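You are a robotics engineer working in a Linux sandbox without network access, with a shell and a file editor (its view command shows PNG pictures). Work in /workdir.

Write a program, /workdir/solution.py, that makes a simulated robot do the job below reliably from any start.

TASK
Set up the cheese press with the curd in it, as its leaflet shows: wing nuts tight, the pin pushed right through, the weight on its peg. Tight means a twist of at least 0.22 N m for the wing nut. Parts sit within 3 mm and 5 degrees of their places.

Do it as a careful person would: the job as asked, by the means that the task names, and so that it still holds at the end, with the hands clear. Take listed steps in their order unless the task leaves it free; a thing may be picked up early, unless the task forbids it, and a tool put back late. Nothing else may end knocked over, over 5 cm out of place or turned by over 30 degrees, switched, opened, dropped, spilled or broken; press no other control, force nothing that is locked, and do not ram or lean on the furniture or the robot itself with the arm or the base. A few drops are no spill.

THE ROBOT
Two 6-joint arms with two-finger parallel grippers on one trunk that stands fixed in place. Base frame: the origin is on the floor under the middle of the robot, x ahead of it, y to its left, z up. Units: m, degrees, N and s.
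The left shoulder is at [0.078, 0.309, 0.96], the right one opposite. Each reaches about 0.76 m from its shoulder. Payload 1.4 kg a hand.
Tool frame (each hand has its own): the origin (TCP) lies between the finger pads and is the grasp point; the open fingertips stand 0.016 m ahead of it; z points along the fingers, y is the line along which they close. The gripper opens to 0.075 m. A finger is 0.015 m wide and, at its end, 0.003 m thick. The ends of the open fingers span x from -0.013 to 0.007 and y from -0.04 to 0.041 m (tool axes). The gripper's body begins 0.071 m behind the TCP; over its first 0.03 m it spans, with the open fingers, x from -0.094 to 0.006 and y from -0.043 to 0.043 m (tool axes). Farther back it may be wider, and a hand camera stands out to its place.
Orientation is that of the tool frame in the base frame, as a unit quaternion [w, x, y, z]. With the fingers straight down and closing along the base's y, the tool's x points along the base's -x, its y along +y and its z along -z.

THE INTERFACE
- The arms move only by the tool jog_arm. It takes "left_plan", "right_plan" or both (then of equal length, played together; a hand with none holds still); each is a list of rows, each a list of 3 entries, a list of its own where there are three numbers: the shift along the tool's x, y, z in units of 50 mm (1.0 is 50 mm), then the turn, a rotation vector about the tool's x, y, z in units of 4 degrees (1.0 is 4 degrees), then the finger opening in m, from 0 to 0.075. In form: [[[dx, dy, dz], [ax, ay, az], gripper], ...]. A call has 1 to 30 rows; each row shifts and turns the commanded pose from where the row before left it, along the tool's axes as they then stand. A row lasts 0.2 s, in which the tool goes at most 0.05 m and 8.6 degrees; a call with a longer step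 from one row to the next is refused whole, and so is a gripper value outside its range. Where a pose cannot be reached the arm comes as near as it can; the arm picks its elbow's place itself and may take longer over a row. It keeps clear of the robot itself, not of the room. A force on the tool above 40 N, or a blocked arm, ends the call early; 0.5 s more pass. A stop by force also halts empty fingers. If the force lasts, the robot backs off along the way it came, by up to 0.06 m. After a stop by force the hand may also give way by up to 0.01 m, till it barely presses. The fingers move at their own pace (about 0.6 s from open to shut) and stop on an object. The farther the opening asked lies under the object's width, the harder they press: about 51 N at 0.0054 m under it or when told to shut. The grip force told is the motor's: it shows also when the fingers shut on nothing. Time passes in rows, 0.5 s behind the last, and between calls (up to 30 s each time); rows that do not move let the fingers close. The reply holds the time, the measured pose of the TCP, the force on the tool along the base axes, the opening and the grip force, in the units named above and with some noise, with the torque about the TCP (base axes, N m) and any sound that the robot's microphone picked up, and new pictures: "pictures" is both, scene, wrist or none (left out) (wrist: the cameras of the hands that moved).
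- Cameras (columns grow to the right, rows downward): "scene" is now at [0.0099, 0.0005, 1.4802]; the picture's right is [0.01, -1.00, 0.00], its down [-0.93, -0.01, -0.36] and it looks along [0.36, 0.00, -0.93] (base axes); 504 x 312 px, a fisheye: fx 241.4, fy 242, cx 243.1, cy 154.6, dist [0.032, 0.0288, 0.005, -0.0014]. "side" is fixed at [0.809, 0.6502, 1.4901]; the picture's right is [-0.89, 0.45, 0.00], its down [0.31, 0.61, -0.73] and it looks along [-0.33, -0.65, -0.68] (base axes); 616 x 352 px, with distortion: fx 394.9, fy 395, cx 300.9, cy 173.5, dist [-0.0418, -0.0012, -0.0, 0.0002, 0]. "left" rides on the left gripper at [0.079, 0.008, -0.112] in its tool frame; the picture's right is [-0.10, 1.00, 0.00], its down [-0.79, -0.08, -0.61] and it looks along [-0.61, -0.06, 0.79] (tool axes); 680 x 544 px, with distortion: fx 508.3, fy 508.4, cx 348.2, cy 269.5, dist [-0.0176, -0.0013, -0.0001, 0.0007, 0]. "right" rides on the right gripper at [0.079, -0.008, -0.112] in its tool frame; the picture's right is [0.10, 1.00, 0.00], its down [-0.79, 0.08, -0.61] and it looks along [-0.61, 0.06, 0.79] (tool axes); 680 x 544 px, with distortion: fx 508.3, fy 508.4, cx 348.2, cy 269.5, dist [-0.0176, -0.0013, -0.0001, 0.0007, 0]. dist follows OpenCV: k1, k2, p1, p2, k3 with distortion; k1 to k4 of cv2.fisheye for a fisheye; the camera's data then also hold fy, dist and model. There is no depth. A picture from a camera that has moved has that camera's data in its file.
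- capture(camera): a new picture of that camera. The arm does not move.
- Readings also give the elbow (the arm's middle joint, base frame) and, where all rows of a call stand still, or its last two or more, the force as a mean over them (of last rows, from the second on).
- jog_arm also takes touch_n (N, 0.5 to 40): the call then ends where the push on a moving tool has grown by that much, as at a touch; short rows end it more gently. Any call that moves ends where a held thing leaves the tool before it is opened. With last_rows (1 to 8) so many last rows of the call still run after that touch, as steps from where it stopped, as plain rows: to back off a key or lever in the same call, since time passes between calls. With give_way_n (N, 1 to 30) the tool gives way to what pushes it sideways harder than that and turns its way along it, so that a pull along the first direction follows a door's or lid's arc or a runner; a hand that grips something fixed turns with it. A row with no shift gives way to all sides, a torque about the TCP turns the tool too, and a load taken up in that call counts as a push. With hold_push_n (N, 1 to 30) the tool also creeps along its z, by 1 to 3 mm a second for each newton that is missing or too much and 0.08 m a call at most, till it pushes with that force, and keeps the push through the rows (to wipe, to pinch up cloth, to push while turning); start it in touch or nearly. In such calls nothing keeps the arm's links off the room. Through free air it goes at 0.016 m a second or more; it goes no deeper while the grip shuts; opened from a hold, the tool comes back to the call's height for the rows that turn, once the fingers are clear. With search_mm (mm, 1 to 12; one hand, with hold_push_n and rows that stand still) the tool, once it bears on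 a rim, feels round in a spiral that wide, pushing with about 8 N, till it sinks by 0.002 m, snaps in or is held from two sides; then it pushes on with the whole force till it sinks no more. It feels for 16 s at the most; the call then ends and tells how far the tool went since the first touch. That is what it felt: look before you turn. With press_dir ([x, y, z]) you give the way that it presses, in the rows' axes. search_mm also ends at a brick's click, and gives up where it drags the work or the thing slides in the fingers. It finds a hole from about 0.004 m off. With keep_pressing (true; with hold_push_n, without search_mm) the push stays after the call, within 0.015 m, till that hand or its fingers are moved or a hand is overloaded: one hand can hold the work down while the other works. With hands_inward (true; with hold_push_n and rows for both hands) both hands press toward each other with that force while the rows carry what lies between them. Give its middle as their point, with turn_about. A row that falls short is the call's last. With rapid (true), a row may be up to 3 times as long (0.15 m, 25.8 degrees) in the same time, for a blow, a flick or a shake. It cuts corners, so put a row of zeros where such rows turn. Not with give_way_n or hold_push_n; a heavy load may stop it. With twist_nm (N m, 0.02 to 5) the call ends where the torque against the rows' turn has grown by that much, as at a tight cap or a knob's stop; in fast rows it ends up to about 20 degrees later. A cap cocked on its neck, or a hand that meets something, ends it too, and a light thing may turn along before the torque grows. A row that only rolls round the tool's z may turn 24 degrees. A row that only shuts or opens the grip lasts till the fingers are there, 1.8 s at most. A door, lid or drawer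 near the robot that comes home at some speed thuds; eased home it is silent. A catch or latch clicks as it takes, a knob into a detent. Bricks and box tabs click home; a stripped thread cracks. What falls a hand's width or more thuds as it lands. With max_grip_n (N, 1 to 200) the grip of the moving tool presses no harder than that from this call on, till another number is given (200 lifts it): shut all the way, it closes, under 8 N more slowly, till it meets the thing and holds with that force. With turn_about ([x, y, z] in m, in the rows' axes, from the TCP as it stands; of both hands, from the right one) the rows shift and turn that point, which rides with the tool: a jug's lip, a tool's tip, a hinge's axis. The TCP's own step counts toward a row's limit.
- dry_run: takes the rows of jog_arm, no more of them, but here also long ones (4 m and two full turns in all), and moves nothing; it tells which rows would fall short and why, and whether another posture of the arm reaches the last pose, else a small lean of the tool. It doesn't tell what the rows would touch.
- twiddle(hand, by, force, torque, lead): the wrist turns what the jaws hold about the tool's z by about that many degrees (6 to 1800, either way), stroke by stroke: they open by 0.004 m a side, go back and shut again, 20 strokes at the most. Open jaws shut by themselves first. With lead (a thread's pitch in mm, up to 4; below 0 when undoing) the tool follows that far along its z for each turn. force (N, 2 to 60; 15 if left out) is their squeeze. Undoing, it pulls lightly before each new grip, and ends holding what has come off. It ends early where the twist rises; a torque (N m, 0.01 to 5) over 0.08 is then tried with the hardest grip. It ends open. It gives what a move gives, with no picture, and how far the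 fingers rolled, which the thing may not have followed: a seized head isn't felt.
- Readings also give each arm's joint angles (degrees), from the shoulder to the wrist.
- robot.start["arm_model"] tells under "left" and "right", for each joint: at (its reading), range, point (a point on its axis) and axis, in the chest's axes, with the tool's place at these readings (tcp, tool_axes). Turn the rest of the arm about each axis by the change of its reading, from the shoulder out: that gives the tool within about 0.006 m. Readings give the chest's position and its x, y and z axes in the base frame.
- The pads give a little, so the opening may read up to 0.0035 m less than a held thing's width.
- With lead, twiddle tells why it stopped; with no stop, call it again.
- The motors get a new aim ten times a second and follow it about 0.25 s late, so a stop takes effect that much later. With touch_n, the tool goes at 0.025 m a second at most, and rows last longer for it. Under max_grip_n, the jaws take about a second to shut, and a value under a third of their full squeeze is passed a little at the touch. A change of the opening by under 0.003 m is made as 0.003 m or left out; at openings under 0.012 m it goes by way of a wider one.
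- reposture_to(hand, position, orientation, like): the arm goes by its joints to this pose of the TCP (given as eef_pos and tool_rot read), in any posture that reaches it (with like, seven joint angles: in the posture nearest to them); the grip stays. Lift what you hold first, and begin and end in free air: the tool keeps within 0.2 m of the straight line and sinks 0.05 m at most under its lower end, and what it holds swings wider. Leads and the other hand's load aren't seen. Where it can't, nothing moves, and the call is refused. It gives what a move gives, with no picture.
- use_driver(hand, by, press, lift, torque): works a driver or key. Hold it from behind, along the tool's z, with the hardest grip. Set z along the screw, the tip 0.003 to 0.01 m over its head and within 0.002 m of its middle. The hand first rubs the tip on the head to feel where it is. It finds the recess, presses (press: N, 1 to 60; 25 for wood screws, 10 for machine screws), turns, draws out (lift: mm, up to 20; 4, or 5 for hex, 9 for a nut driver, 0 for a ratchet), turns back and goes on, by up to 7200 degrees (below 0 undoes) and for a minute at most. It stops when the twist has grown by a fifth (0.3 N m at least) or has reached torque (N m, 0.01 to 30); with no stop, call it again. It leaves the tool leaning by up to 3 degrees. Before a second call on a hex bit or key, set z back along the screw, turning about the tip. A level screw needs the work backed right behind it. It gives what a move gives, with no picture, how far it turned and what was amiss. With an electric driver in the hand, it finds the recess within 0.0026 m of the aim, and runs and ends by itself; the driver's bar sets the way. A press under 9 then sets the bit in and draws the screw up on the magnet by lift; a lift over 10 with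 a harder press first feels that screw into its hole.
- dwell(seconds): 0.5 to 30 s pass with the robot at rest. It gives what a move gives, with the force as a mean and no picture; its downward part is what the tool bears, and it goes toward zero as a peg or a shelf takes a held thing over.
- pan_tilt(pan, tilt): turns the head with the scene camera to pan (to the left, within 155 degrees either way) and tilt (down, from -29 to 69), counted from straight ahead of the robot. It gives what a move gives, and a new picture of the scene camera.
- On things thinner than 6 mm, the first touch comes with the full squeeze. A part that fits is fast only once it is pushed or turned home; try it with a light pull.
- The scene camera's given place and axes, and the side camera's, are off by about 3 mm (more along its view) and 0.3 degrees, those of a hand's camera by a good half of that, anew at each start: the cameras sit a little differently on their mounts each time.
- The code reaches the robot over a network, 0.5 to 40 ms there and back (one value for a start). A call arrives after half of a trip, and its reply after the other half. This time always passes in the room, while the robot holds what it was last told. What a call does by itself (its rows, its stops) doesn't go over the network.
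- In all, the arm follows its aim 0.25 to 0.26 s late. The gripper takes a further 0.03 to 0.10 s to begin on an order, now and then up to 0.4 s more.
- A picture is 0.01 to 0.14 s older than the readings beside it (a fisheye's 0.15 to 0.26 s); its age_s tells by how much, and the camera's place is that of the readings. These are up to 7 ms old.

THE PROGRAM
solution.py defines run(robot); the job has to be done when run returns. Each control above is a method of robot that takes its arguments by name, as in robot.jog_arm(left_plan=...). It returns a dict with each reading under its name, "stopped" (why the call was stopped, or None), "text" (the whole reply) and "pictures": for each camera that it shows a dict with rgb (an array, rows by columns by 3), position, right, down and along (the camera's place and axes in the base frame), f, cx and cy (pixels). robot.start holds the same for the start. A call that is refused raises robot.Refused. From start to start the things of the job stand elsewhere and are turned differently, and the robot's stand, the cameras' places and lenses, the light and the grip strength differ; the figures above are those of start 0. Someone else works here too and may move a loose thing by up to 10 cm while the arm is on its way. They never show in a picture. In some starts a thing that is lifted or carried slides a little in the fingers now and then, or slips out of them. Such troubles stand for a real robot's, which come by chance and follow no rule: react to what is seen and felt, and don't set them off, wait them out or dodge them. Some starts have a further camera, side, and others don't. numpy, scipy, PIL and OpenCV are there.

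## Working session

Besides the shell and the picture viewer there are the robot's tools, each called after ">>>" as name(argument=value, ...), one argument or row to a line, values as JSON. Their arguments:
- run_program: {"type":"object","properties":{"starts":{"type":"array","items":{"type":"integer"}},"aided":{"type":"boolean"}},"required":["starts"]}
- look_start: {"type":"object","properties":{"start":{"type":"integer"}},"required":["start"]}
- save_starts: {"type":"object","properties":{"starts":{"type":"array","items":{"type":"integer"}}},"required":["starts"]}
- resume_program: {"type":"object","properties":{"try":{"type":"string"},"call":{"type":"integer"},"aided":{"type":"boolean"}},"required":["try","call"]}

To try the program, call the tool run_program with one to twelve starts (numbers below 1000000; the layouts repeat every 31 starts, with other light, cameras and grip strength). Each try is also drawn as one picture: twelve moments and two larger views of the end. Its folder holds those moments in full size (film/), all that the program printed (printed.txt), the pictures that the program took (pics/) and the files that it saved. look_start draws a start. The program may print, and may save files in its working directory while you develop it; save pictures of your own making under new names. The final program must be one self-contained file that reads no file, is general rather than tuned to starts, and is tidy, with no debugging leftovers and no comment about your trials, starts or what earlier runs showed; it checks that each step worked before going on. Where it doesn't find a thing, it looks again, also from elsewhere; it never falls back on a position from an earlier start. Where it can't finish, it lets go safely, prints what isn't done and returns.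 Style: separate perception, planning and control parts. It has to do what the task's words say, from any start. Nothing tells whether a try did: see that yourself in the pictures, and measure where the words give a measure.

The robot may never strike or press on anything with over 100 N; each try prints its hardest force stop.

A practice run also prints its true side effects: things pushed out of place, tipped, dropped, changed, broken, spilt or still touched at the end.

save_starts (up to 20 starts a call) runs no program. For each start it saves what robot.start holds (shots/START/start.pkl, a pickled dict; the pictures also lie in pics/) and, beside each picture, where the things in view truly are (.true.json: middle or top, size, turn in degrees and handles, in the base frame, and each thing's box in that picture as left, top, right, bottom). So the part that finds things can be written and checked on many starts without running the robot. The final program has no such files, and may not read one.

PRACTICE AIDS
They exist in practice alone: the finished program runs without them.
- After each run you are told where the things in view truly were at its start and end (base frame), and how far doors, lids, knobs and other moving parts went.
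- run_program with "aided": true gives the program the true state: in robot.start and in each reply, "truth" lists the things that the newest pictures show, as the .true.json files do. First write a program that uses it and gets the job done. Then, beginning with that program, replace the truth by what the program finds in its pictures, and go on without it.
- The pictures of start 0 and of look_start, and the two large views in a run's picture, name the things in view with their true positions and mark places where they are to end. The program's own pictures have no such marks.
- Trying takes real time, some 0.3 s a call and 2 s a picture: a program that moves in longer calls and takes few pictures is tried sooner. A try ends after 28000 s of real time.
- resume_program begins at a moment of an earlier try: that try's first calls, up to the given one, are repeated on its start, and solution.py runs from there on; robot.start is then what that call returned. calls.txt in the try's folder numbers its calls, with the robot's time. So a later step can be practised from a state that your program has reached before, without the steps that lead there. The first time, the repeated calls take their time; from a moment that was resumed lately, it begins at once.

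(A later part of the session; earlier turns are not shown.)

```bash
cd /workdir && export OMP_NUM_THREADS=1 OPENBLAS_NUM_THREADS=1 && W=150 ./lg 055_start82 2400 2720 'settle|stroke|catch base|anchor' | sed -E 's/ base \[.*//' | head -44; python dev/hv.py 055_start82 374:35 381:35 382:35 384:35 403:35
```

```text
2401 grip left gap 17.4 force 16.2
2403 v382 catch pin 0.66 moved [-1.5 0.2 -1.3]
2408 v383 catch pin 0.62 moved [0.7 -0.2 -0.3]
2414 v384 pin fit 0.54/0.61 lift 55.4/37 aside [-5.2 0. -5.5] tilt 1.1 inhand [2.7 -0.5 -0.6][-0.3 0.2 0.]
2421 v385 pin fit 0.54/0.53 lift 55.8/37 aside [-5.3 0. -5.5] tilt 1.2 inhand [2.8 -0.5 -0.7][0.2 0.3 -0.3]
2421 cross v385 pin fit 0.54/0.53 angle 64 from [-5.3 -55.8 -5.5] to [-5.2 -55.7 -5.6] tool [-1. 0.5 0.1]
2427 v386 pin fit 0.53/0.56 lift 51.6/37 aside [-2.1 0. -7.] tilt 0.8 inhand [0.2 0. -0.4][0. 0.2 0.]
2434 v387 pin fit 0.54/0.52 lift 44.2/37 aside [0.6 0. -0.4] tilt 0.0 inhand [0.1 0. -0.1][-0. 0.1 0.2]
2441 v388 pin fit 0.53/0.52 lift 35.6/37 aside [0.5 0. -0.8] tilt 1.3 inhand [-0. 0. 0.][-0. 0.1 -0.]
2455 v389 catch pin 0.31 moved [-0.3 -0.4 -0.5]
2455 v390 pin fit 0.25/0.36 lift 32.8/37 aside [0.2 0. -0.8] tilt 0.8 inhand [2. -0.2 1.9][-0. -0. -0.4]
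2474 v391 catch pin 0.33 moved [0.1 0.1 0.]
2474 v392 pin fit 0.27/0.35 lift 29.9/37 aside [-1. 0. 0.1] tilt 1.5 inhand [2.2 -0.8 2.9][-0.3 1.2 -1.5]
2491 v393 catch pin 0.30 moved [0.1 -0. -0.3]
2491 v394 pin fit 0.23/0.36 lift 27.6/37 aside [-1. 0. 0.8] tilt 1.3 inhand [3.1 -0.3 3.8][-0.2 1.2 -0.5]
2503 level right pinch 1 cost 0.9 with gap 0.9
2506 v396 catch lever 0.81 moved [-0.1 -0.1 0.1]
2508 v397 catch lever 0.83 moved [-0. 0. -0.]
2511 v398 catch lever 0.82 moved [0.2 -0. 0.]
2511 reach True miss [-0.9 -0.2 -1.1]
2514 grip right gap 7.1 force 8.9
2514 v399 lever fit 0.82 moved [0.6 -1.2 -0.1]
2530 v400 catch pin 0.27 moved [-0.1 -0.5 -0.7]
2530 v401 pin fit 0.28/0.00 lift 28.0/37 aside [-2.1 0. -0.] tilt 2.9 inhand [-0. -0.1 -0.][-0.2 0.1 -0.1]
2551 v402 catch pin 0.30 moved [-0.1 -0.3 -0.2]
2551 v403 pin fit 0.29/0.00 lift 24.7/37 aside [-0.8 0. -0.6] tilt 0.9 inhand [1.6 -0.2 0.8][-0.1 0. -0.5]
2566 v404 catch pin 0.41 moved [-0.3 0.3 0.1]
2566 v405 pin fit 0.30/0.47 lift 25.0/37 aside [-1. 0. -0.8] tilt 1.2 inhand [2. -0.5 0.2][-0.5 0.4 -0.9]
2566 v406 catch pin 0.40 moved [-0. 0.1 -0.1]
2566 v407 pin fit 0.28/0.48 lift 25.0/37 aside [-0.9 0. -0.6] tilt 0.8 inhand [1.8 -0.3 0.1][-0.2 0.5 -0.6]
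2591 v408 catch pin 0.41 moved [-0.1 0.1 -0.1]
2591 v409 pin fit 0.28/0.47 lift 22.8/37 aside [-0.7 0. -0.3] tilt 1.2 inhand [3.6 -0.2 0.7][-0.2 0.3 -0.7]
2591 NOTE jog_arm stopped in row 30 (left hand): the held thing left the tool
2611 v410 catch pin 0.65 moved [-12.5 -3.9 -1.2]
2611 confirm pin False fit 0.65 local [370.2 -30.9 908.2]
2611 !! While pushing through the pin: the pin does not sit well <checks>install>leave>.
2638 inspect base True at [427.9 -83.3 817.5] yaw -68.7 tilt 0.0
2653 v412 catch pin 0.61 moved [-1. 0.5 -1.5]
2653 confirm pin True fit 0.61 local [-36. -35.7 48.5]
2653 discover pin True views 2 fit 0.61 tint 0.23 local [-36. -35.7 48.5]
2671 v414 catch pin 0.59 moved [-0. -0.2 -0.]
2676 v416 catch pin 0.59 moved [0.2 -0. -0.1]
2680 v417 catch pin 0.60 moved [-0. 0. -0.]
2685 v418 catch pin 0.57 moved [0.2 0.1 -0.]
```

View /workdir/tmp/a.png

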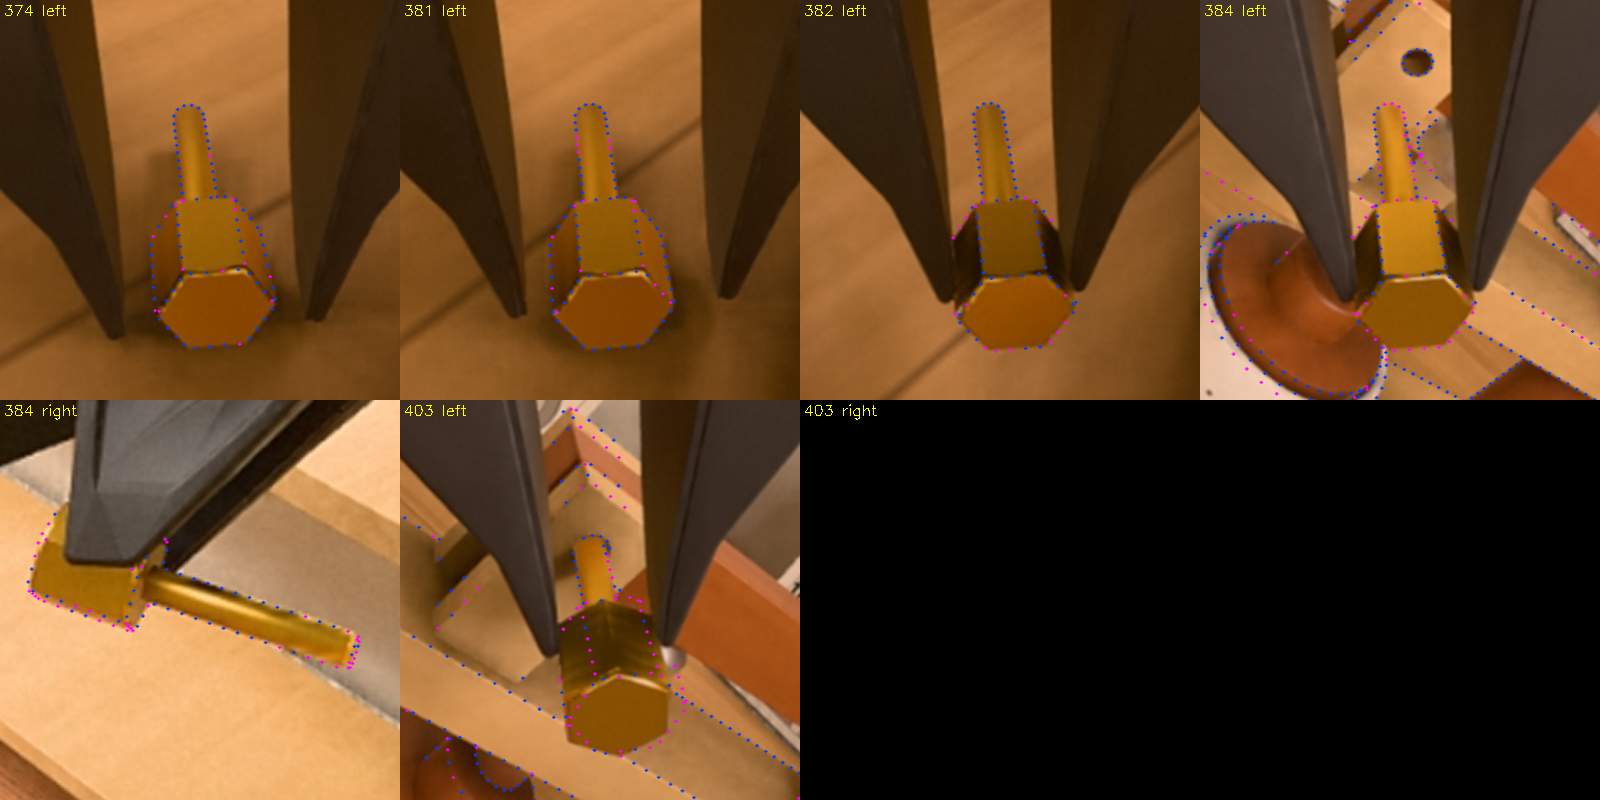

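```bash
cd /workdir && export OMP_NUM_THREADS=1 OPENBLAS_NUM_THREADS=1 && python tmp/s1.py 055; W=150 ./lg 055_start107 1365 1630 'settle|catch|anchor|stroke (8|12)' | sed -E 's/ inhand .*//' | head -48
```

```text
04 dis1 mou1 cur1 fol1 pil1 pil3 bri1 nut1 nut1 plu1 lev1 pin1 wei1
05 dis2 mou1 cur1 fol1 pil1 pil1 bri1 nut2 nut3 plu1 lev1 pin1 wei3
07 dis1 mou1 cur1 fol1 pil1 pil1 bri1 nut1 nut8! nut2 plu2 lev8! lev5 pin1 wei2
08 dis2 mou1 cur1 fol1 pil1 pil1 bri2 nut1 nut1 plu1 lev3 pin1 wei1
09 dis1 mou1 cur1 fol1 pil1 pil1 bri1 nut1 nut1 plu1 lev7 pin1 wei1
11 dis1 mou1 cur1 fol1 pil1 pil2 bri2 nut1 nut3
81 dis1 mou1 cur1 fol1 pil1 pil1 bri1 nut3 nut1 plu2 lev5 pin1!
82 dis2 mou1 cur1 fol1 pil1 pil1 bri1 nut1 nut1 plu1 lev1 pin1 wei1
88 dis2 mou1 cur1 fol1 pil1 pil1 bri2 nut1 nut1 plu1 lev1 pin1 wei1
89 dis1 mou1 cur8! cur8!
1368 inspect nut True at [485.1 -247.5 759.2] yaw -68.2 tilt 0.6
1368 plan nut right pinch 5 cost 10.2 tilt 1 -> stage
1390 stroke 28 miss [-1.6 2.2 -1.1]
1393 stroke 0 miss [-1.1 -1.3 -1.3]
1398 stroke 28 miss [-0.1 -1.7 -0.4]
1400 stroke 0 miss [-0.7 0.9 0.2]
1400 reach True miss [0.9 -0.5 0.7]
1402 grip right gap 16.1 force 21.2
1410 stroke 16 miss [2.3 -1.9 -2.9]
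1410 v184 nut fit 0.57 moved [-0.3 -0. 0.7]
1413 stroke 0 miss [-0.7 -0.5 2.5]
1424 inspect nut True at [420. -53. 749.5] yaw -11.5 tilt 0.3
1424 plan nut left pinch 5 cost 4.0 tilt 15
1437 stroke 28 miss [0. -3.4 2.3]
1439 stroke 28 miss [-0.4 -0.6 1.4]
1442 stroke 0 miss [-0.3 -0.7 1.2]
1442 reach True miss [0. -0.9 -0.6]
1444 grip left gap 15.9 force 20.8
1455 v191 nut fit 0.63/0.59 lift 25.2/12 aside [-0.4 -0.1 0.] tilt 0.3
1460 v192 nut fit 0.62/0.55 lift 25.3/12 aside [-0.5 0. 0.] tilt 0.1
1460 cross v192 nut fit 0.62/0.55 angle 39 from [-0.5 0. 25.3] to [-0.4 -0.1 25.1] tool [-0.2 0.3 -0.8]
1464 v193 nut fit 0.57/0.45 lift 18.8/12 aside [-2. -2.4 0.] tilt 3.1
1468 v194 nut fit 0.64/0.45 lift 20.3/12 aside [0.7 -0.3 0.] tilt 0.4
1472 stroke 0 miss [-0.3 0.3 1.1]
1475 scrub
1475 v195 nut fit 0.65/0.44 lift 11.2/12 aside [-0.9 0.2 0.] tilt 1.5
1480 v196 nut fit 0.66/0.43 lift 12.4/12 aside [1.9 -1.6 0.] tilt 0.4
1486 v197 nut fit 0.66/0.47 lift 22.1/12 aside [-1.3 0.6 0.] tilt 2.0
1489 v198 nut fit 0.64/0.47 lift 18.1/12 aside [-1.2 0.5 0.] tilt 0.8
1493 stroke 0 miss [-0. -1. 0.9]
1496 scrub
1496 v199 nut fit 0.63/0.44 lift 11.6/12 aside [-1. 0.2 0.] tilt 0.7
1505 v200 nut fit 0.57/0.49 lift 26.1/12 aside [-1.5 0.5 0.] tilt 1.5
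1505 cross v200 nut fit 0.57/0.49 angle 76 from [-1.5 0.5 26.1] to [-1.2 0.1 25.7] tool [-0.6 -0.7 0.3]
1509 v201 nut fit 0.61/0.50 lift 22.6/12 aside [-0.3 -0.8 0.] tilt 1.9
1513 v202 nut fit 0.65/0.50 lift 18.7/12 aside [0.1 0.9 0.] tilt 1.3
1517 stroke 0 miss [-0.9 -0.1 2.1]
1520 scrub
1520 v203 nut fit 0.63/0.45 lift 10.3/12 aside [-0.6 0.1 0.] tilt 3.7
1525 v204 nut fit 0.62/0.45 lift 13.2/12 aside [3. -1.3 0.] tilt 0.8
1531 v205 nut fit 0.60/0.56 lift 22.1/12 aside [-2.1 0.8 0.] tilt 3.0
1535 v206 nut fit 0.63/0.52 lift 18.1/12 aside [-1.9 -0.8 0.] tilt 1.1
1539 stroke 0 miss [0.4 0.7 2.]
1542 scrub
1542 v207 nut fit 0.62/0.45 lift 11.8/12 aside [0.7 -0.1 0.] tilt 2.0
1547 v208 nut fit 0.60/0.45 lift 23.0/12 aside [-0.6 2.4 0.] tilt 2.3
1551 v209 nut fit 0.59/0.52 lift 18.9/12 aside [-0.8 -0.6 0.] tilt 2.2
1555 stroke 0 miss [1. -0.4 2.]
```

```bash
cd /workdir && cat > tmp/u5.py <<'E'
import glob,re,sys
kind=sys.argv[1]
for d in sorted(sum([glob.glob(f'runs/{r}*/log.txt') for r in sys.argv[2:]],[])):
    L=open(d).read().split('\n'); out=[]; on=False
    for i,l in enumerate(L):
        if re.search(r' stroke 0 ',l): on=True; first=True
        elif ' stroke ' in l or 'cross' in l or 'plan' in l: on=False
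        m=re.search(rf' v\d+ {kind} fit \S+ lift (\S+)/\d+ aside \[(.*?)\]',l)
        if m and on and 'cross' not in L[i+1]:
            a=[float(x) for x in m.group(2).split()]
            out.append(('| ' if first else '')+f'{float(m.group(1)):.0f}({a[0]:.1f},{a[1]:.1f})'); first=False
    if out: print(d.split('/')[1][2:].replace('_start',':'), ' '.join(out))
E
python tmp/u5.py lever 052 055
```

```text
2:63 | 31(3.7,7.2) | 15(1.2,0.6) 0(1.9,0.5)
2:65 | 36(-0.4,-0.6) | 22(-1.5,-1.0) | 16(-2.1,-0.4) 0(-1.3,0.5)
2:66 | 34(-2.0,-2.6) | 16(0.9,0.0) 1(-1.6,-0.4)
2:68 | 34(0.4,-2.9) | 17(0.3,0.3) 0(-1.7,-0.4)
2:69 | 34(2.7,1.0) | 16(0.5,0.1) 1(-0.2,0.0)
2:70 | 34(-1.7,0.9) | 16(0.1,0.7) 1(0.8,0.7)
2:83 | 39(-0.7,0.2) | 22(-3.8,2.3) | 16(-1.1,-0.9) 1(-1.2,-0.2)
2:90 | 41(-3.5,2.7) | 22(0.1,0.9) | 16(1.6,0.6) 1(1.7,-0.2)
5:104 | 29(1.5,1.0) | 15(1.1,-0.8) 1(-0.1,0.1)
5:105 | 36(-1.7,-1.2) | 15(-2.4,-0.0) -1(1.5,0.3)
5:107 | 36(-2.0,-1.3) | 22(-3.2,3.3) | 22(-0.8,2.3) | 22(-2.2,1.4) 23(-3.3,2.6) | 22(-0.9,1.3) | 22(-0.9,0.9) | 22(-3.0,-0.3) | 22(-1.7,0.9) | 22(-1.8,1.0) | 34(1.2,3.5) | 22(-0.9,1.2) | 22(-3.6,2.4) | 19(-0.4,-0.5) 10(-3.5,0.2) 0(-3.2,0.6) | 22(-2.2,1.3) | 15(2.1,-0.7) 0(-2.7,0.5)
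5:108 | 41(3.1,1.7) | 22(-1.2,1.9) | 15(-1.0,1.0) 3(-4.5,-0.4) | 17(2.2,-0.4) 1(-2.0,-0.2)
5:109 | 35(3.0,-1.8) | 22(-2.6,1.9) | 22(0.5,2.8) | 22(-2.0,1.4) | 22(-1.7,0.1) | 22(-1.9,1.5) | 22(-2.1,1.0) | 15(-0.2,-0.8) 0(-1.5,0.2)
5:81 | 37(-5.5,-2.5) | 16(0.7,0.6) 3(2.0,0.4) 6(-1.3,0.6) | 22(-1.7,-1.5) | 21(0.1,0.7) 22(-0.1,0.4) | 21(-0.6,0.3) 20(-0.2,0.1) | 16(0.9,0.9) 4(-0.7,0.2) 3(0.9,-0.3)
5:82 | 37(-4.7,-1.4) | 10(0.2,0.4) 1(-1.4,0.0)
5:88 | 33(-1.6,3.7) | 16(0.2,-0.4) 1(0.3,0.4)
```

```bash
cd /workdir && export OMP_NUM_THREADS=1 OPENBLAS_NUM_THREADS=1 && W=130 ./lg 055_start88 700 1700 'settle|catch|anchor|stroke|lift|cross|fit|wind|screw|scrub' | head -56
```

```text
706 == CK 10bridge call 440 cpu 169
718 inspect nut True at [425.7 -369.3 748.7] yaw 9.4 tilt 90.0
718 plan nut right pinch 4 cost 38.1 tilt 14 -> stage
757 reach True miss [0.3 1.1 0.4]
760 grip right gap 11.8 force 21.5
780 inspect nut True at [460.2 -448. 758.6] yaw 16.6 tilt 89.4
780 plan nut right pinch 4 cost 39.5 tilt 1 -> stage
822 reach True miss [-0.2 0.3 -0.]
824 grip right gap 11.0 force 23.2
852 inspect nut True at [328.3 -357.9 748.7] yaw -93.4 tilt 89.3
852 plan nut right pinch 4 cost 35.0 tilt 14 -> stage
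890 reach True miss [-1.3 0.7 1.4]
892 grip right gap 12.2 force 22.2
920 inspect nut True at [389.6 76.6 758.3] yaw -40.1 tilt 89.2
920 plan nut left pinch 4 cost 38.4 tilt 7 -> stage
959 reach True miss [1.1 0.1 1.2]
965 grip left gap 12.9 force 22.0
986 inspect nut True at [448.7 180.9 758.7] yaw 4.0 tilt 89.7
986 plan nut left pinch 4 cost 35.3 tilt 2 -> stage
1025 reach True miss [-0.5 0. 1.2]
1031 grip left gap 12.5 force 22.1
1051 inspect nut True at [487.5 146.6 758.4] yaw -31.8 tilt 88.9
1051 plan nut left pinch 4 cost 35.3 tilt 22 -> stage
1092 reach True miss [1. 0.5 -0.8]
1095 grip left gap 11.8 force 22.8
1110 !! While tightening the nut: the nut cannot be brought to its place <install>fetch>.
1120 inspect base True at [389.6 -165.8 817.5] yaw -82.5 tilt 0.0
1132 inspect nut True at [426.1 132.2 758.8] yaw 76.0 tilt 90.0
1132 plan nut left pinch 4 cost 35.1 tilt 22 -> stage
1170 reach True miss [-2.5 0.4 0.4]
1173 grip left gap 14.1 force 22.6
1197 inspect nut True at [473. 159.1 758.6] yaw -12.5 tilt 90.2
1197 plan nut left pinch 4 cost 32.2 tilt 1 -> stage
1235 reach True miss [-1.2 -0.3 1.]
1238 grip left gap 12.9 force 24.1
1258 inspect nut True at [362.8 362.6 748.5] yaw 21.8 tilt 90.0
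1258 plan nut left pinch 4 cost 29.6 tilt 15 -> stage
1299 reach True miss [0.3 -0.5 -0.6]
1302 grip left gap 13.3 force 23.5
1325 inspect nut True at [446.6 100.3 758.7] yaw 67.7 tilt 89.7
1325 plan nut left pinch 4 cost 32.5 tilt 17 -> stage
1366 reach True miss [-0.8 0. -0.6]
1369 grip left gap 12.5 force 18.5
1389 inspect nut True at [424.5 93.2 758.6] yaw -27.1 tilt 89.7
1389 plan nut left pinch 4 cost 38.6 tilt 2 -> stage
1427 reach True miss [-0.9 -0.6 0.5]
1434 grip left gap 12.9 force 17.8
1442 !! While tightening the nut: the nut is not in the hand as it should be <install>fetch>pick>.
1453 inspect base True at [389.6 -166.3 817.4] yaw -82.4 tilt 0.0
1464 inspect nut True at [411.9 71.1 759.] yaw 175.6 tilt 0.0
1464 plan nut left pinch 5 cost 4.2 tilt 15
1476 reach True miss [-0.9 0.1 0.3]
1478 grip left gap 16.0 force 21.4
1528 turn right pinch 3 cost 11.3 tilt 15 angle 166
1544 reach True miss [0.8 1.7 -0.8]
1548 grip right gap 16.0 force 16.6
```

```bash
cd /workdir && ls && wc -l src/* && cat build.sh
```

```text
__pycache__
build.sh
ck
dev
lg
pics
pl
runs
shots
solution.py
src
start0
tmp
   288 src/00_head.py
   116 src/10_parts.py
    98 src/15_chain.py
   166 src/20_frames.py
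   274 src/22_view.py
   304 src/24_search.py
   255 src/26_scene.py
   181 src/50_space.py
   564 src/52_moves.py
   300 src/70_rig.py
   508 src/80_hands.py
   200 src/90_job.py
  3254 total
#!/bin/bash
# usage: build.sh [extra files...]  -> solution.py (src + extras); lib.py is src only
cd /workdir; cat src/*.py > dev/lib.py; cat src/*.py dev/harness.py > dev/hlib.py; cat src/*.py "$@" > solution.py; python -m py_compile solution.py
```

```bash
cd /workdir && cat src/80_hands*
```

```text
class Hands:
    """What the two hands can do with the things of a scene."""

    PARK = np.array([-22, 4, 98, 75, 90, 0]) * DEG

    def __init__(self, robot):
        self.rig, self.docking = Rig(robot), None
        self.arms = self.rig.arms
        self.scene = Scene({hand: arm.limb for hand, arm in self.arms.items()})

    def space(self, arm, **options):
        return Space(self.scene, arm.hand, self.rig.postures(), **options)

    def partner(self, arm):
        return self.arms[other_than(arm.hand)]

    def move(self, arm, joints, close=()):
        """Goes round what is in the way."""
        probes, ends, detours = hand_probes(arm.opening or arm.gap, self.scene.held(arm.hand)), (arm.joints(), joints), []
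        space = self.space(arm, close=[*close, *self.nearby(arm, probes)])
        for _ in range(3):
            if stops := space.route(*ends, probes, detours=detours):
                return self.rig.travel(arm, stops)
            detours = [stop for end in ends for stop in space.detours(end, probes)]
        raise Trouble(f"the {arm.hand} arm finds no free way")

    def nearby(self, arm, probes):
        points = carry(arm.tool(), probes)
        return [thing for thing in self.scene.things if thing.parent not in HANDS
                and thing.shape.distance(carry(inverse(thing.pose()), points)).min() < 0.01]

    def park(self, *arms):
        for arm in arms or self.arms.values():
            if effort(arm.joints(), self.PARK) > 0.15:
                self.move(arm, self.PARK)

    def parked(self):
        """The postures of the arms when they are out of each other's way."""
        return {hand: Posture(arm.limb, self.PARK, 0, WIDE_OPEN) for hand, arm in self.arms.items()}

    # ---- Looking ----

    def look_round(self, count):
        """Pictures of the whole table from both hands, taken from above whatever may stand on it."""
        scene, views = self.scene, []
        cells = np.pad(scene.cells(0.03), ((0, 0), (0, 1)), constant_values=TABLE_TOP + 0.02)
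        middle = np.mean([board.middle()[1] for board in scene.all("board")])
        for hand, arm in self.arms.items():
            arm.opening = WIDE_OPEN
            own = cells[((cells[:, 1] - middle) * arm.limb.side > -0.12) & (cells[:, 0] < 0.77)]
            for joints in survey_postures(self.space(arm), self.rig.lenses[hand], own, arm.joints(), count, scene.rng):
                with contextlib.suppress(Trouble):
                    self.move(arm, joints)
                    views.append(self.rig.look(hand))
            self.park(arm)
        return views

    def watch(self, arm, points, eyes, distances, later=(), screens=()):
        """Takes the hand's camera to where it shows the points, across the way in which the eyes look."""
        probes = hand_probes(WIDE_OPEN)
        if self.space(arm).room(arm.joints()[None], probes)[0] < 0.02:
            self.park(arm)
        arm.opening, screens = WIDE_OPEN, [*screens, *self.partner(arm).posture.bodies()]
        for joints in viewpoints(self.space(arm, later=later), self.rig.lenses[arm.hand], points, screens, eyes,
                                 self.scene.rng, distances)[:10]:
            if self.space(arm).route(arm.joints(), joints, probes, [0.018]):
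                try:
                    self.move(arm, joints)
                    return True
                except Trouble:
                    self.park(arm)
        return False

    def looks(self, thing, radius):
        """Yields views of a thing and of this much room round it: from two sides, and then from three.

        The mould is not looked at from beside its wall, since that does not show which end is open.
        """
        middle, views = thing.middle(), []
        arm = min(self.arms.values(), key=lambda arm: (bool(self.scene.held(arm.hand)), norm(arm.chain.foot - middle)))
        self.park(self.partner(arm))
        points = np.vstack([carry(thing.pose(), at_most(thing.shape.sparse, 24)[0]),
                            middle + grid(*[both(radius / 2)] * 2, [0])])
        screens = [(t.shape, t.pose(self.rig.postures())) for t in self.scene.besides(thing) if t.kind != "board"]
        far = 0.2 + 0.6 * (radius + thing.shape.reach)
        eyes = 2 * list(middle + thing.pose()[:3, :2].T) if thing.kind == "mould" else []
        for count in range(3):
            if self.watch(arm, points, eyes, (far, far + 0.1), screens=screens):
                views.append(self.rig.look(arm.hand))
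                eyes.append(views[-1].pose()[:3, 3])
            if count and views:
                yield views

    def inspect(self, thing, radius):
        """Looks for a thing within a radius of where it was."""
        return any(self.scene.locate(thing, views, radius) for views in self.looks(thing, radius))

    def examine(self, seat):
        """Looks whether a part that is not known to be elsewhere is in its seat.

        If it does not show, one that might be fast there is forgotten rather than pulled at.
        """
        scene = self.scene
        seat.thing = thing = Thing(seat.kind, seat.guesses[0], seat.spread)
        thing.assume(thing.guess, seat.spread, scene.all(seat.host)[0], seat.foci.mean(axis=0))
        if sum(other.kind == seat.kind for other in scene.besides(thing)) == COUNTS[seat.kind]:
            return False
        found = any(scene.discover(thing, seat.guesses, views)
                    for views in self.looks(thing.parent if seat.host == "lever" else thing, 0.04))
        if not found and seat.kind in ("nut", "pin"):
            scene.things = scene.besides(thing)
        return found

    # ---- Taking and letting go ----

    def track(self, arm, thing):
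        """Looks at a thing in front of the hand; False if it is no longer there."""
        views = [self.rig.look(arm.hand)]
        if thing.parent:
            self.scene.catch(*self.scene.all("base"), views, self.scene.press())
        return self.scene.catch(thing, views) > 0.33

    def reach_for(self, arm, thing, take):
        """Brings the open fingers round a thing; False if it is no longer where it was."""
        def tool():
            return thing.pose() @ take.take

        def miss(short):
            return norm(carry(arm.tool(), stroke.focus) - carry(stroke.before(tool(), short), stroke.focus))

        if not self.scene.held(other_than(arm.hand)):
            self.park(self.partner(arm))
        arm.opening = take.pinch.opening
        self.move(arm, arm.reaching(tool() @ shift(-Z * BACK)), [thing])
        if not self.track(arm, thing):
            return False
        thing.recentre()
        stroke = Stroke(arm.chain, tool(), tool()[:3, 2], grid([0], both(arm.opening / 2), [FINGERTIP]), 0.028)
        for allowed in np.linspace(2, 4, 8) * MM:
            self.rig.stroke(arm, stroke, tool(), stroke.length)
            if not self.track(arm, thing):
                return False
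            if miss(stroke.length) < allowed + MM:
                self.rig.stroke(arm, stroke, tool())
                arrived = miss(0) < allowed + max(take.pinch.width - 0.025, 0) / 20
                if not self.track(arm, thing) or miss(0) < allowed + arrived * take.pinch.width / 15:
                    return True
                self.rig.glide(arm, stroke.before(tool(), BACK))
        raise Trouble(f"the fingers do not get round the {thing.kind}")

    def holds(self, arm):
        """Whether the hand's camera shows its part between the fingers."""
        thing = self.scene.held(arm.hand)
        return self.scene.catch(thing, [self.rig.look(arm.hand)], [thing]) > 0.25

    def seize(self, arm, thing, take):
        tool = arm.tool()
        self.rig.grip(arm, 0, SQUEEZE.get(thing.kind, 25))
        take.attach(thing, tool, arm.gap)

    def pick(self, thing, take):
        """Takes a thing and lifts it; False if it is no longer where it was."""
        arm = self.arms[take.hand]
        self.scene.failed_takes.append(thing.pose() @ take.take)
        there = self.reach_for(arm, thing, take)
        if there:
            tool, lying = arm.tool(), thing.pose()
            self.seize(arm, thing, take)
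            arm.burden = BURDEN.get(thing.kind, 0)
            self.rig.advance(arm, Z * BACK, 0.008)
            if not self.holds(arm) or carry(thing.local(), thing.pivot)[2] > 0.006:
                self.rig.glide(arm, shift(Z * 0.003) @ tool)
                thing.assume(lying, FREE)
                self.let_go(arm)
                raise Trouble(f"the {thing.kind} is not in the hand as it should be")
        self.scene.failed_takes.pop()
        return there

    def let_go(self, arm, in_air=False):
        """Eases the grip, opens the fingers a little and draws them back; what is to fall straight is let go at once."""
        width, arm.burden = arm.gap, 0
        if not in_air:
            self.rig.relax(arm)
        for spare in (0.003, 0.006, 0.009, 0.016) if width > 0.04 and not in_air else (0.016,):
            self.rig.grip(arm, min(WIDE_OPEN, width + spare))
        self.rig.advance(arm, -0.035 * arm.tool()[:3, 2], 0.007)

    def put_down(self, arm, stage):
        thing = self.scene.held(arm.hand)
        costs = stage.table(self.space(arm, close=self.scene.press()), inverse(thing.local())[None], arm.gap)[0]
        if costs.min() == np.inf:
            raise Trouble(f"the {thing.kind} cannot be put down as it is held")
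        pose = stage.poses[np.argmin(costs)]
        tool = shift(-Z * 0.002) @ pose @ inverse(thing.local())
        self.move(arm, arm.reaching(shift(Z * 0.032) @ tool), [thing])
        stroke = Stroke(arm.chain, tool, -Z, carry(thing.local(), thing.shape.middle)[None], 0.016)
        self.rig.stroke(arm, stroke, tool, stroke.length)
        self.scene.follow([self.rig.look(arm.hand)], [thing])
        self.rig.stroke(arm, stroke, shift(-Z * 0.002) @ pose @ inverse(thing.local()))
        thing.assume(pose, FREE)
        self.let_go(arm)

    def drag(self, base, take, way, after):
        """Pulls the base by a rod, unless it is no longer where it was."""
        arm = self.arms[take.hand]
        if not self.reach_for(arm, base, take):
            return
        self.rig.grip(arm, 0, SQUEEZE["base"])
        last = shift(way) @ arm.tool()
        path = arm.line(arm.tool(), last, 0.008)
        extras = [arm.exerting(joints, 5 * unit(way), arm.chain.tool(joints)[:3, 3]) for joints in path]
        self.rig.send({arm: arm.glide_rows(path, extras) + arm.still(1)}, may_stop=True)
        base.assume(levelled(shift((arm.tool() - last)[:3, 3]) @ after), LEVEL)
        self.let_go(arm)

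    # ---- Fitting parts ----

    def dock(self, arm, seat):
        scene, seat.tried = self.scene, True
        self.docking = Docking(self.space(arm, close=scene.press()), scene.held(arm.hand), scene.all(seat.host)[0],
                               seat, arm.gap)
        return self.docking

    def present(self, arm, seat):
        """Brings the held part in front of its seat."""
        docking = self.dock(arm, seat)
        self.move(arm, arm.reaching(docking.tool(seat.depth + 0.02)), self.scene.press())
        if not self.holds(arm):
            raise Trouble(f"the {docking.thing.kind} has slipped")
        self.rig.glide(arm, docking.tool(seat.depth + 0.015))
        self.attend(arm)
        self.cross_check(arm)

    def attend(self, arm, *earlier):
        """Brings the other hand's camera to where it sees the part meet its fit, but not as in the earlier views."""
        scene, docking, postures, watcher = self.scene, self.docking, self.rig.postures(), self.partner(arm)
        last = docking.tool(docking.drop)
        later = np.nan_to_num(arm.chain.solve(np.array([last, last @ shift(-Z * 0.035)])))
        screens = [(t.shape, t.pose(postures)) for t in scene.press() + [docking.thing]]
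        eyes = [arm.limb.camera.pose(postures)[:3, 3]] + 2 * [view.pose()[:3, 3] for view in earlier]
        for last_try in (False, False, True):
            watching = self.watch(watcher, docking.sights(scene.press()), eyes, (0.22, 0.48), later, screens)
            docking.eyes = HANDS if watching else [arm.hand]
            with contextlib.suppress(() if last_try else Trouble):
                return self.measure(14)
            eyes.append(watcher.limb.camera.pose(self.rig.postures())[:3, 3])

    def cross_check(self, arm):
        """Watches the part from a second side, since one camera cannot tell how far off it is."""
        watcher = self.partner(arm)
        if watcher.hand in self.docking.eyes:
            earlier = self.rig.look(watcher.hand)
            self.attend(arm, earlier)
            self.scene.triangulate(self.docking.thing, earlier, [self.rig.look(hand) for hand in self.docking.eyes])

    def measure(self, reach=8):
        """Looks how the held part stands to its seat."""
        scene, thing = self.scene, self.docking.thing
        views = [self.rig.look(hand) for hand in self.docking.eyes]
        things, doubts = scene.press() + [thing], scene.shifting(self.docking.host) + [thing]
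        scene.follow(views, doubts, things, (reach, reach // 2))
        for doubted in doubts:
            if scene.catch(doubted, views, things) < (0.45 if doubted.kind == "base" else 0.22):
                raise Trouble(f"the {doubted.kind} is not where it should be")
        scene.follow(views, things, things, (3, 3))
        return self.docking.errors(self.rig.postures())

    def enter(self, arm):
        """Lines the part up in front of its fit and makes the stroke that brings it in."""
        def tool():
            return shift(docking.trim) @ docking.tool(max(seat.depth - seat.entry, docking.drop - 0.5 * MM))

        docking, seat = self.docking, self.docking.seat
        stroke = Stroke(arm.chain, tool(), -docking.way(), carry(docking.thing.local(), seat.foci), seat.entry + 0.011)
        self.rig.stroke(arm, stroke, tool(), seat.entry + 0.011)
        self.measure()
        for allowed in np.linspace(1, 1.8, 4) * MM + norm(docking.trim):
            self.rig.stroke(arm, stroke, tool(), seat.entry + 0.007)
            if self.measure()[1] < allowed:
                break
        self.rig.stroke(arm, stroke, tool())
        if seat.push:
            self.rig.scrub(arm, tool(), stroke.focus, stroke.way, seat.push)

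    def sink(self, arm):
        """Works the part along its fit for as long as it goes, only a little at a time till it is surely in."""
        docking, depth = self.docking, self.docking.seat.depth
        last, (lift, aside, _) = depth + 0.5 * MM, self.measure()
        while docking.drop + 0.0015 < lift < last - MM and aside < docking.leeway(lift, 0.003):
            bite, size = (0.06, 1) if lift < depth - 0.004 else (0.007, 0.8)
            self.rig.ease(arm, docking.tool(lift), docking.tool(max(docking.drop - 0.003, lift - bite)), 0.003, size)
            last, (lift, aside, _) = lift, self.measure()
        return lift, aside

    def insert(self, arm):
        """Brings the part in, as far as it is to go before it is let go."""
        depth, end = self.docking.seat.depth, self.docking.drop
        for count, allowed in enumerate(np.linspace(1.8, 3, 8) * MM):
            if count in (2, 5):
                self.cross_check(arm)
            self.enter(arm)
            lift, aside = self.sink(arm)
            if lift < end + np.clip((depth - end) / 5, 0.002, 0.006) and aside < self.docking.leeway(lift, allowed):
                return
            self.docking.missed(self.rig.postures(), self.scene.rng)
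            self.back_out(arm)
        raise Trouble(f"the {self.docking.thing.kind} does not go into its place")

    def back_out(self, arm):
        docking, depth = self.docking, self.docking.seat.depth
        if docking.thing.kind == "pin" and docking.errors(self.rig.postures())[0] < depth - 0.003:
            self.wriggle(arm, depth)
        lift, aside, _ = docking.errors(self.rig.postures())
        if lift < depth + 0.01 and aside < 0.02:
            self.rig.advance(arm, docking.way() * (depth + 0.012 - lift))

    def leave(self, arm):
        """Lets go of a part in its seat, and looks whether it stays there."""
        docking, self.docking = self.docking, None
        docking.settle(self.rig.postures())
        try:
            self.let_go(arm, docking.drop > 0)
        except Trouble:
            self.park(self.partner(arm), arm)
        if not self.scene.confirm(docking.thing, [self.rig.look(hand) for hand in docking.eyes]):
            raise Trouble(f"the {docking.thing.kind} does not sit well")
        docking.seat.thing = docking.thing

    # ---- The pin ----

    def wriggle_rows(self, arm, push):
        lift = self.docking.errors(self.rig.postures())[0]
        return arm.wriggle_rows(self.docking.tool(lift), self.docking.pose(lift)[:3, 3], -push * self.docking.way())

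    def wriggle(self, arm, end):
        """Twists the pin along its tight fit to a lift, or as far as it goes; a plain push would shove the press.

        Tells the last lift at which the pin has been seen in line with its hole.
        """
        lift, aside, _ = self.measure()
        sense, lifts = 1 if end < self.docking.seat.depth else -1, [np.inf]
        while aside < np.interp(self.docking.seat.depth - lift, [0.001, 0.004], [0.002, 0.004]):
            lifts.append(lift)
            if sense * (lift - end) < 0 or len(lifts) > 4 and sense * (lifts[-4] - lift) < MM:
                break
            self.rig.send({arm: self.wriggle_rows(arm, sense * PIN_PUSH)})
            lift, aside, _ = self.measure()
        self.rig.relax(arm)
        return lifts[-1]

    def start_pin(self, arm):
        """Brings the pin through the first cheek of the fork, up to the lever."""
        for count in range(8):
            if count in (2, 5):
                self.cross_check(arm)
            self.enter(arm)
            if self.wriggle(arm, AT_LEVER) < self.docking.seat.depth - 0.004:
                return
            self.docking.missed(self.rig.postures(), self.scene.rng)
            self.back_out(arm)
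        raise Trouble("the pin does not find the hole in the fork")

    def thread_lever(self, arm):
        """The other hand holds the lever level, and shifts it to and fro till the pin finds its hole."""
        def level(shifts):
            lowered = shift(np.outer(shifts, X) - Z * MM) @ turn(-Y * 1.2 * DEG, seat.foci[0])
            return bridge.pose() @ seat.pose @ lowered @ inverse(lever.local())

        helper, (lever,), bridge = self.partner(arm), self.scene.all("lever"), self.docking.host
        seat = seat_of("lever")
        take = Levelling(self.scene, self.rig.postures(), helper.hand).best(arm.joints())
        if not self.reach_for(helper, lever, take):
            raise Trouble("the lever is not in its fork")
        try:
            self.rig.grip(helper, 0, 10)
            lever.assume(inverse(helper.tool()) @ lever.pose(), spread_of(0.6, 0.3), helper.hand, seat.foci[0])
            self.scene.follow([self.rig.look(helper.hand)], [lever])
            for sweep in np.minimum(np.arange(7) * 0.75, 3) * MM:
                self.rig.settle(helper, level([0])[0])
                centres = helper.centres(level(sweep * np.sin(np.linspace(0, 2 * np.pi, 24))))
                self.rig.send({arm: self.wriggle_rows(arm, PIN_PUSH), helper: helper.hum_rows(centres, 0.9)})
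                if self.measure()[0] < IN_LEVER:
                    break
        finally:
            threaded = self.docking.errors(self.rig.postures())[0] < IN_LEVER
            lever.assume(seat.pose if threaded else seat.tipping @ seat.pose, PINNED if threaded else seat.spread,
                         bridge, seat.foci[0])
            self.let_go(helper)

    def work_pin(self, arm):
        """Works the pin on through the lever and into the second cheek, as far as that goes well."""
        with contextlib.suppress(Trouble):
            for _ in range(3):
                if self.docking.errors(self.rig.postures())[0] > IN_LEVER:
                    with contextlib.suppress(Trouble):
                        self.thread_lever(arm)
                    self.attend(arm)
                if self.wriggle(arm, IN_CHEEK) < IN_SPAN:
                    break

    def insert_pin(self, arm):
        pin = self.docking.thing
        pin.assume(pin.local(), spread_of(0.7, [0.6, 2, 0.6]), arm.hand, pin.pivot)
        self.start_pin(arm)
        pin.assume(pin.local(), spread_of(0.7, [0.6, 1, 0.6]), arm.hand, pin.pivot)
        self.work_pin(arm)

    def resume_pin(self, seat, take):
        """Takes a pin that still stands far out of the fork by its head again, and works it on."""
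        arm, pin = self.arms[take.hand], seat.thing
        if self.reach_for(arm, pin, take):
            self.seize(arm, pin, take)
            pin.assume(pin.local(), spread_of(0.7, 0.6), arm.hand, pin.pivot)
            try:
                self.dock(arm, seat)
                self.attend(arm)
                self.work_pin(arm)
            finally:
                self.docking = None
                pin.assume(pin.pose(self.rig.postures()), LOCATED)
                self.let_go(arm)

    def squeeze_pin(self, seat, take):
        """Presses the pin home between the fingers, which puts no load on the press."""
        arm, bridge, lift = self.arms[take.hand], seat.thing.parent, seat.lift()
        if self.reach_for(arm, bridge, take):
            tool = arm.tool()
            try:
                self.rig.grip(arm, take.pinch.width + 0.002, 200)
                for closed in np.arange(0.002, lift + 0.011, 0.004):
                    arm.opening = take.pinch.width - closed
                    self.rig.glide(arm, shift(bridge.pose()[:3, 1] * min(closed - 0.002, lift) / 2) @ tool)
            finally:
                bridge.assume(seat_of("bridge").pose, SEATED, bridge.parent, bridge.pivot)
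                self.let_go(arm)

    # ---- The wing nuts ----

    def screw(self, nut, take, angle):
        """One stroke on a nut; True once it is down on the bridge and tight."""
        arm, rig = self.arms[take.hand], self.rig
        if not self.reach_for(arm, nut, take):
            raise Trouble("the nut is not on its rod")
        rig.grip(arm, 0, 20)
        if arm.gap < take.pinch.width - 0.006:
            self.let_go(arm)
            return False
        start, gap, axis = arm.tool(), thread_left(nut), pose_of(nut.parent.pose()[:3, :3], nut.pose()[:3, 3])
        tight = rig.wind(arm, axis, angle, (7.4 if gap > LAST_TURN else 3.5) * DEG, 0.2) and gap < 2 * LAST_TURN
        if tight:
            rig.grip(arm, 0, 200)
            rig.relax(arm)
            tight = rig.wind(arm, axis, 18 * DEG, 0.8 * DEG, FIRM_TWIST)
        turned = -rotation_vector(arm.tool() @ inverse(start))[2]
        turned = (turned + np.pi / 2) % (2 * np.pi) - np.pi / 2
        nut.assume(nut.local() @ shift(-Z * turned * PITCH * MM / (2 * np.pi)) @ turn(-Z * turned), ON_THREAD, nut.parent)
        self.scene.follow([rig.look(arm.hand)], [nut.parent, nut])
        self.let_go(arm)
        return tight

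    # ---- The weight ----

    def swing_lever(self, weight, take, vector):
        """Takes the weight's load off the lever, and shifts both sideways."""
        arm, lever = self.arms[take.hand], weight.parent
        if self.reach_for(arm, weight, take):
            tool = shift(vector + Z * MM) @ arm.tool() @ shift(Y * carry(inverse(arm.tool()), weight.middle()))
            try:
                self.rig.grip(arm, 0, SQUEEZE["weight"])
                arm.burden = BURDEN["weight"]
                self.rig.ease(arm, arm.tool(), tool, MM, 1.2)
                self.rig.ease(arm, tool, shift((tool - arm.tool())[:3, 3] * [0.8, 0.8, 0]) @ tool, MM, 1.2)
            finally:
                lever.assume(seat_of("lever").pose, PINNED, lever.parent, lever.pivot)
                self.let_go(arm)

    # ---- After a mishap ----

    def disengage(self):
        """Takes the hands away from whatever they touch; a part that is still held stays in its hand."""
        for arm in sorted(self.arms.values(), key=lambda arm: bool(self.scene.held(arm.hand))):
            thing = self.scene.held(arm.hand)
            with contextlib.suppress(Trouble):
                if thing and not self.holds(arm) and arm.gap < 0.003:
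                    self.scene.things.remove(thing)
                    self.let_go(arm)
                elif thing and self.docking:
                    self.docking.eyes = [arm.hand]
                    self.back_out(arm)
                elif not thing and not arm.opening:
                    self.let_go(arm)
            with contextlib.suppress(Trouble):
                self.park(arm)
        self.docking = None
        self.park()

    def unload(self, arm):
        """Puts the held part on a free place: as it should stand if that can be done, else as it is held."""
        thing = self.scene.held(arm.hand)
        mover = Mover(self.scene, self.rig.postures(), thing)
        try:
            self.put_down(arm, mover.staging())
        except Trouble:
            if not thing.parent:
                raise
            self.put_down(arm, mover.as_held())
```

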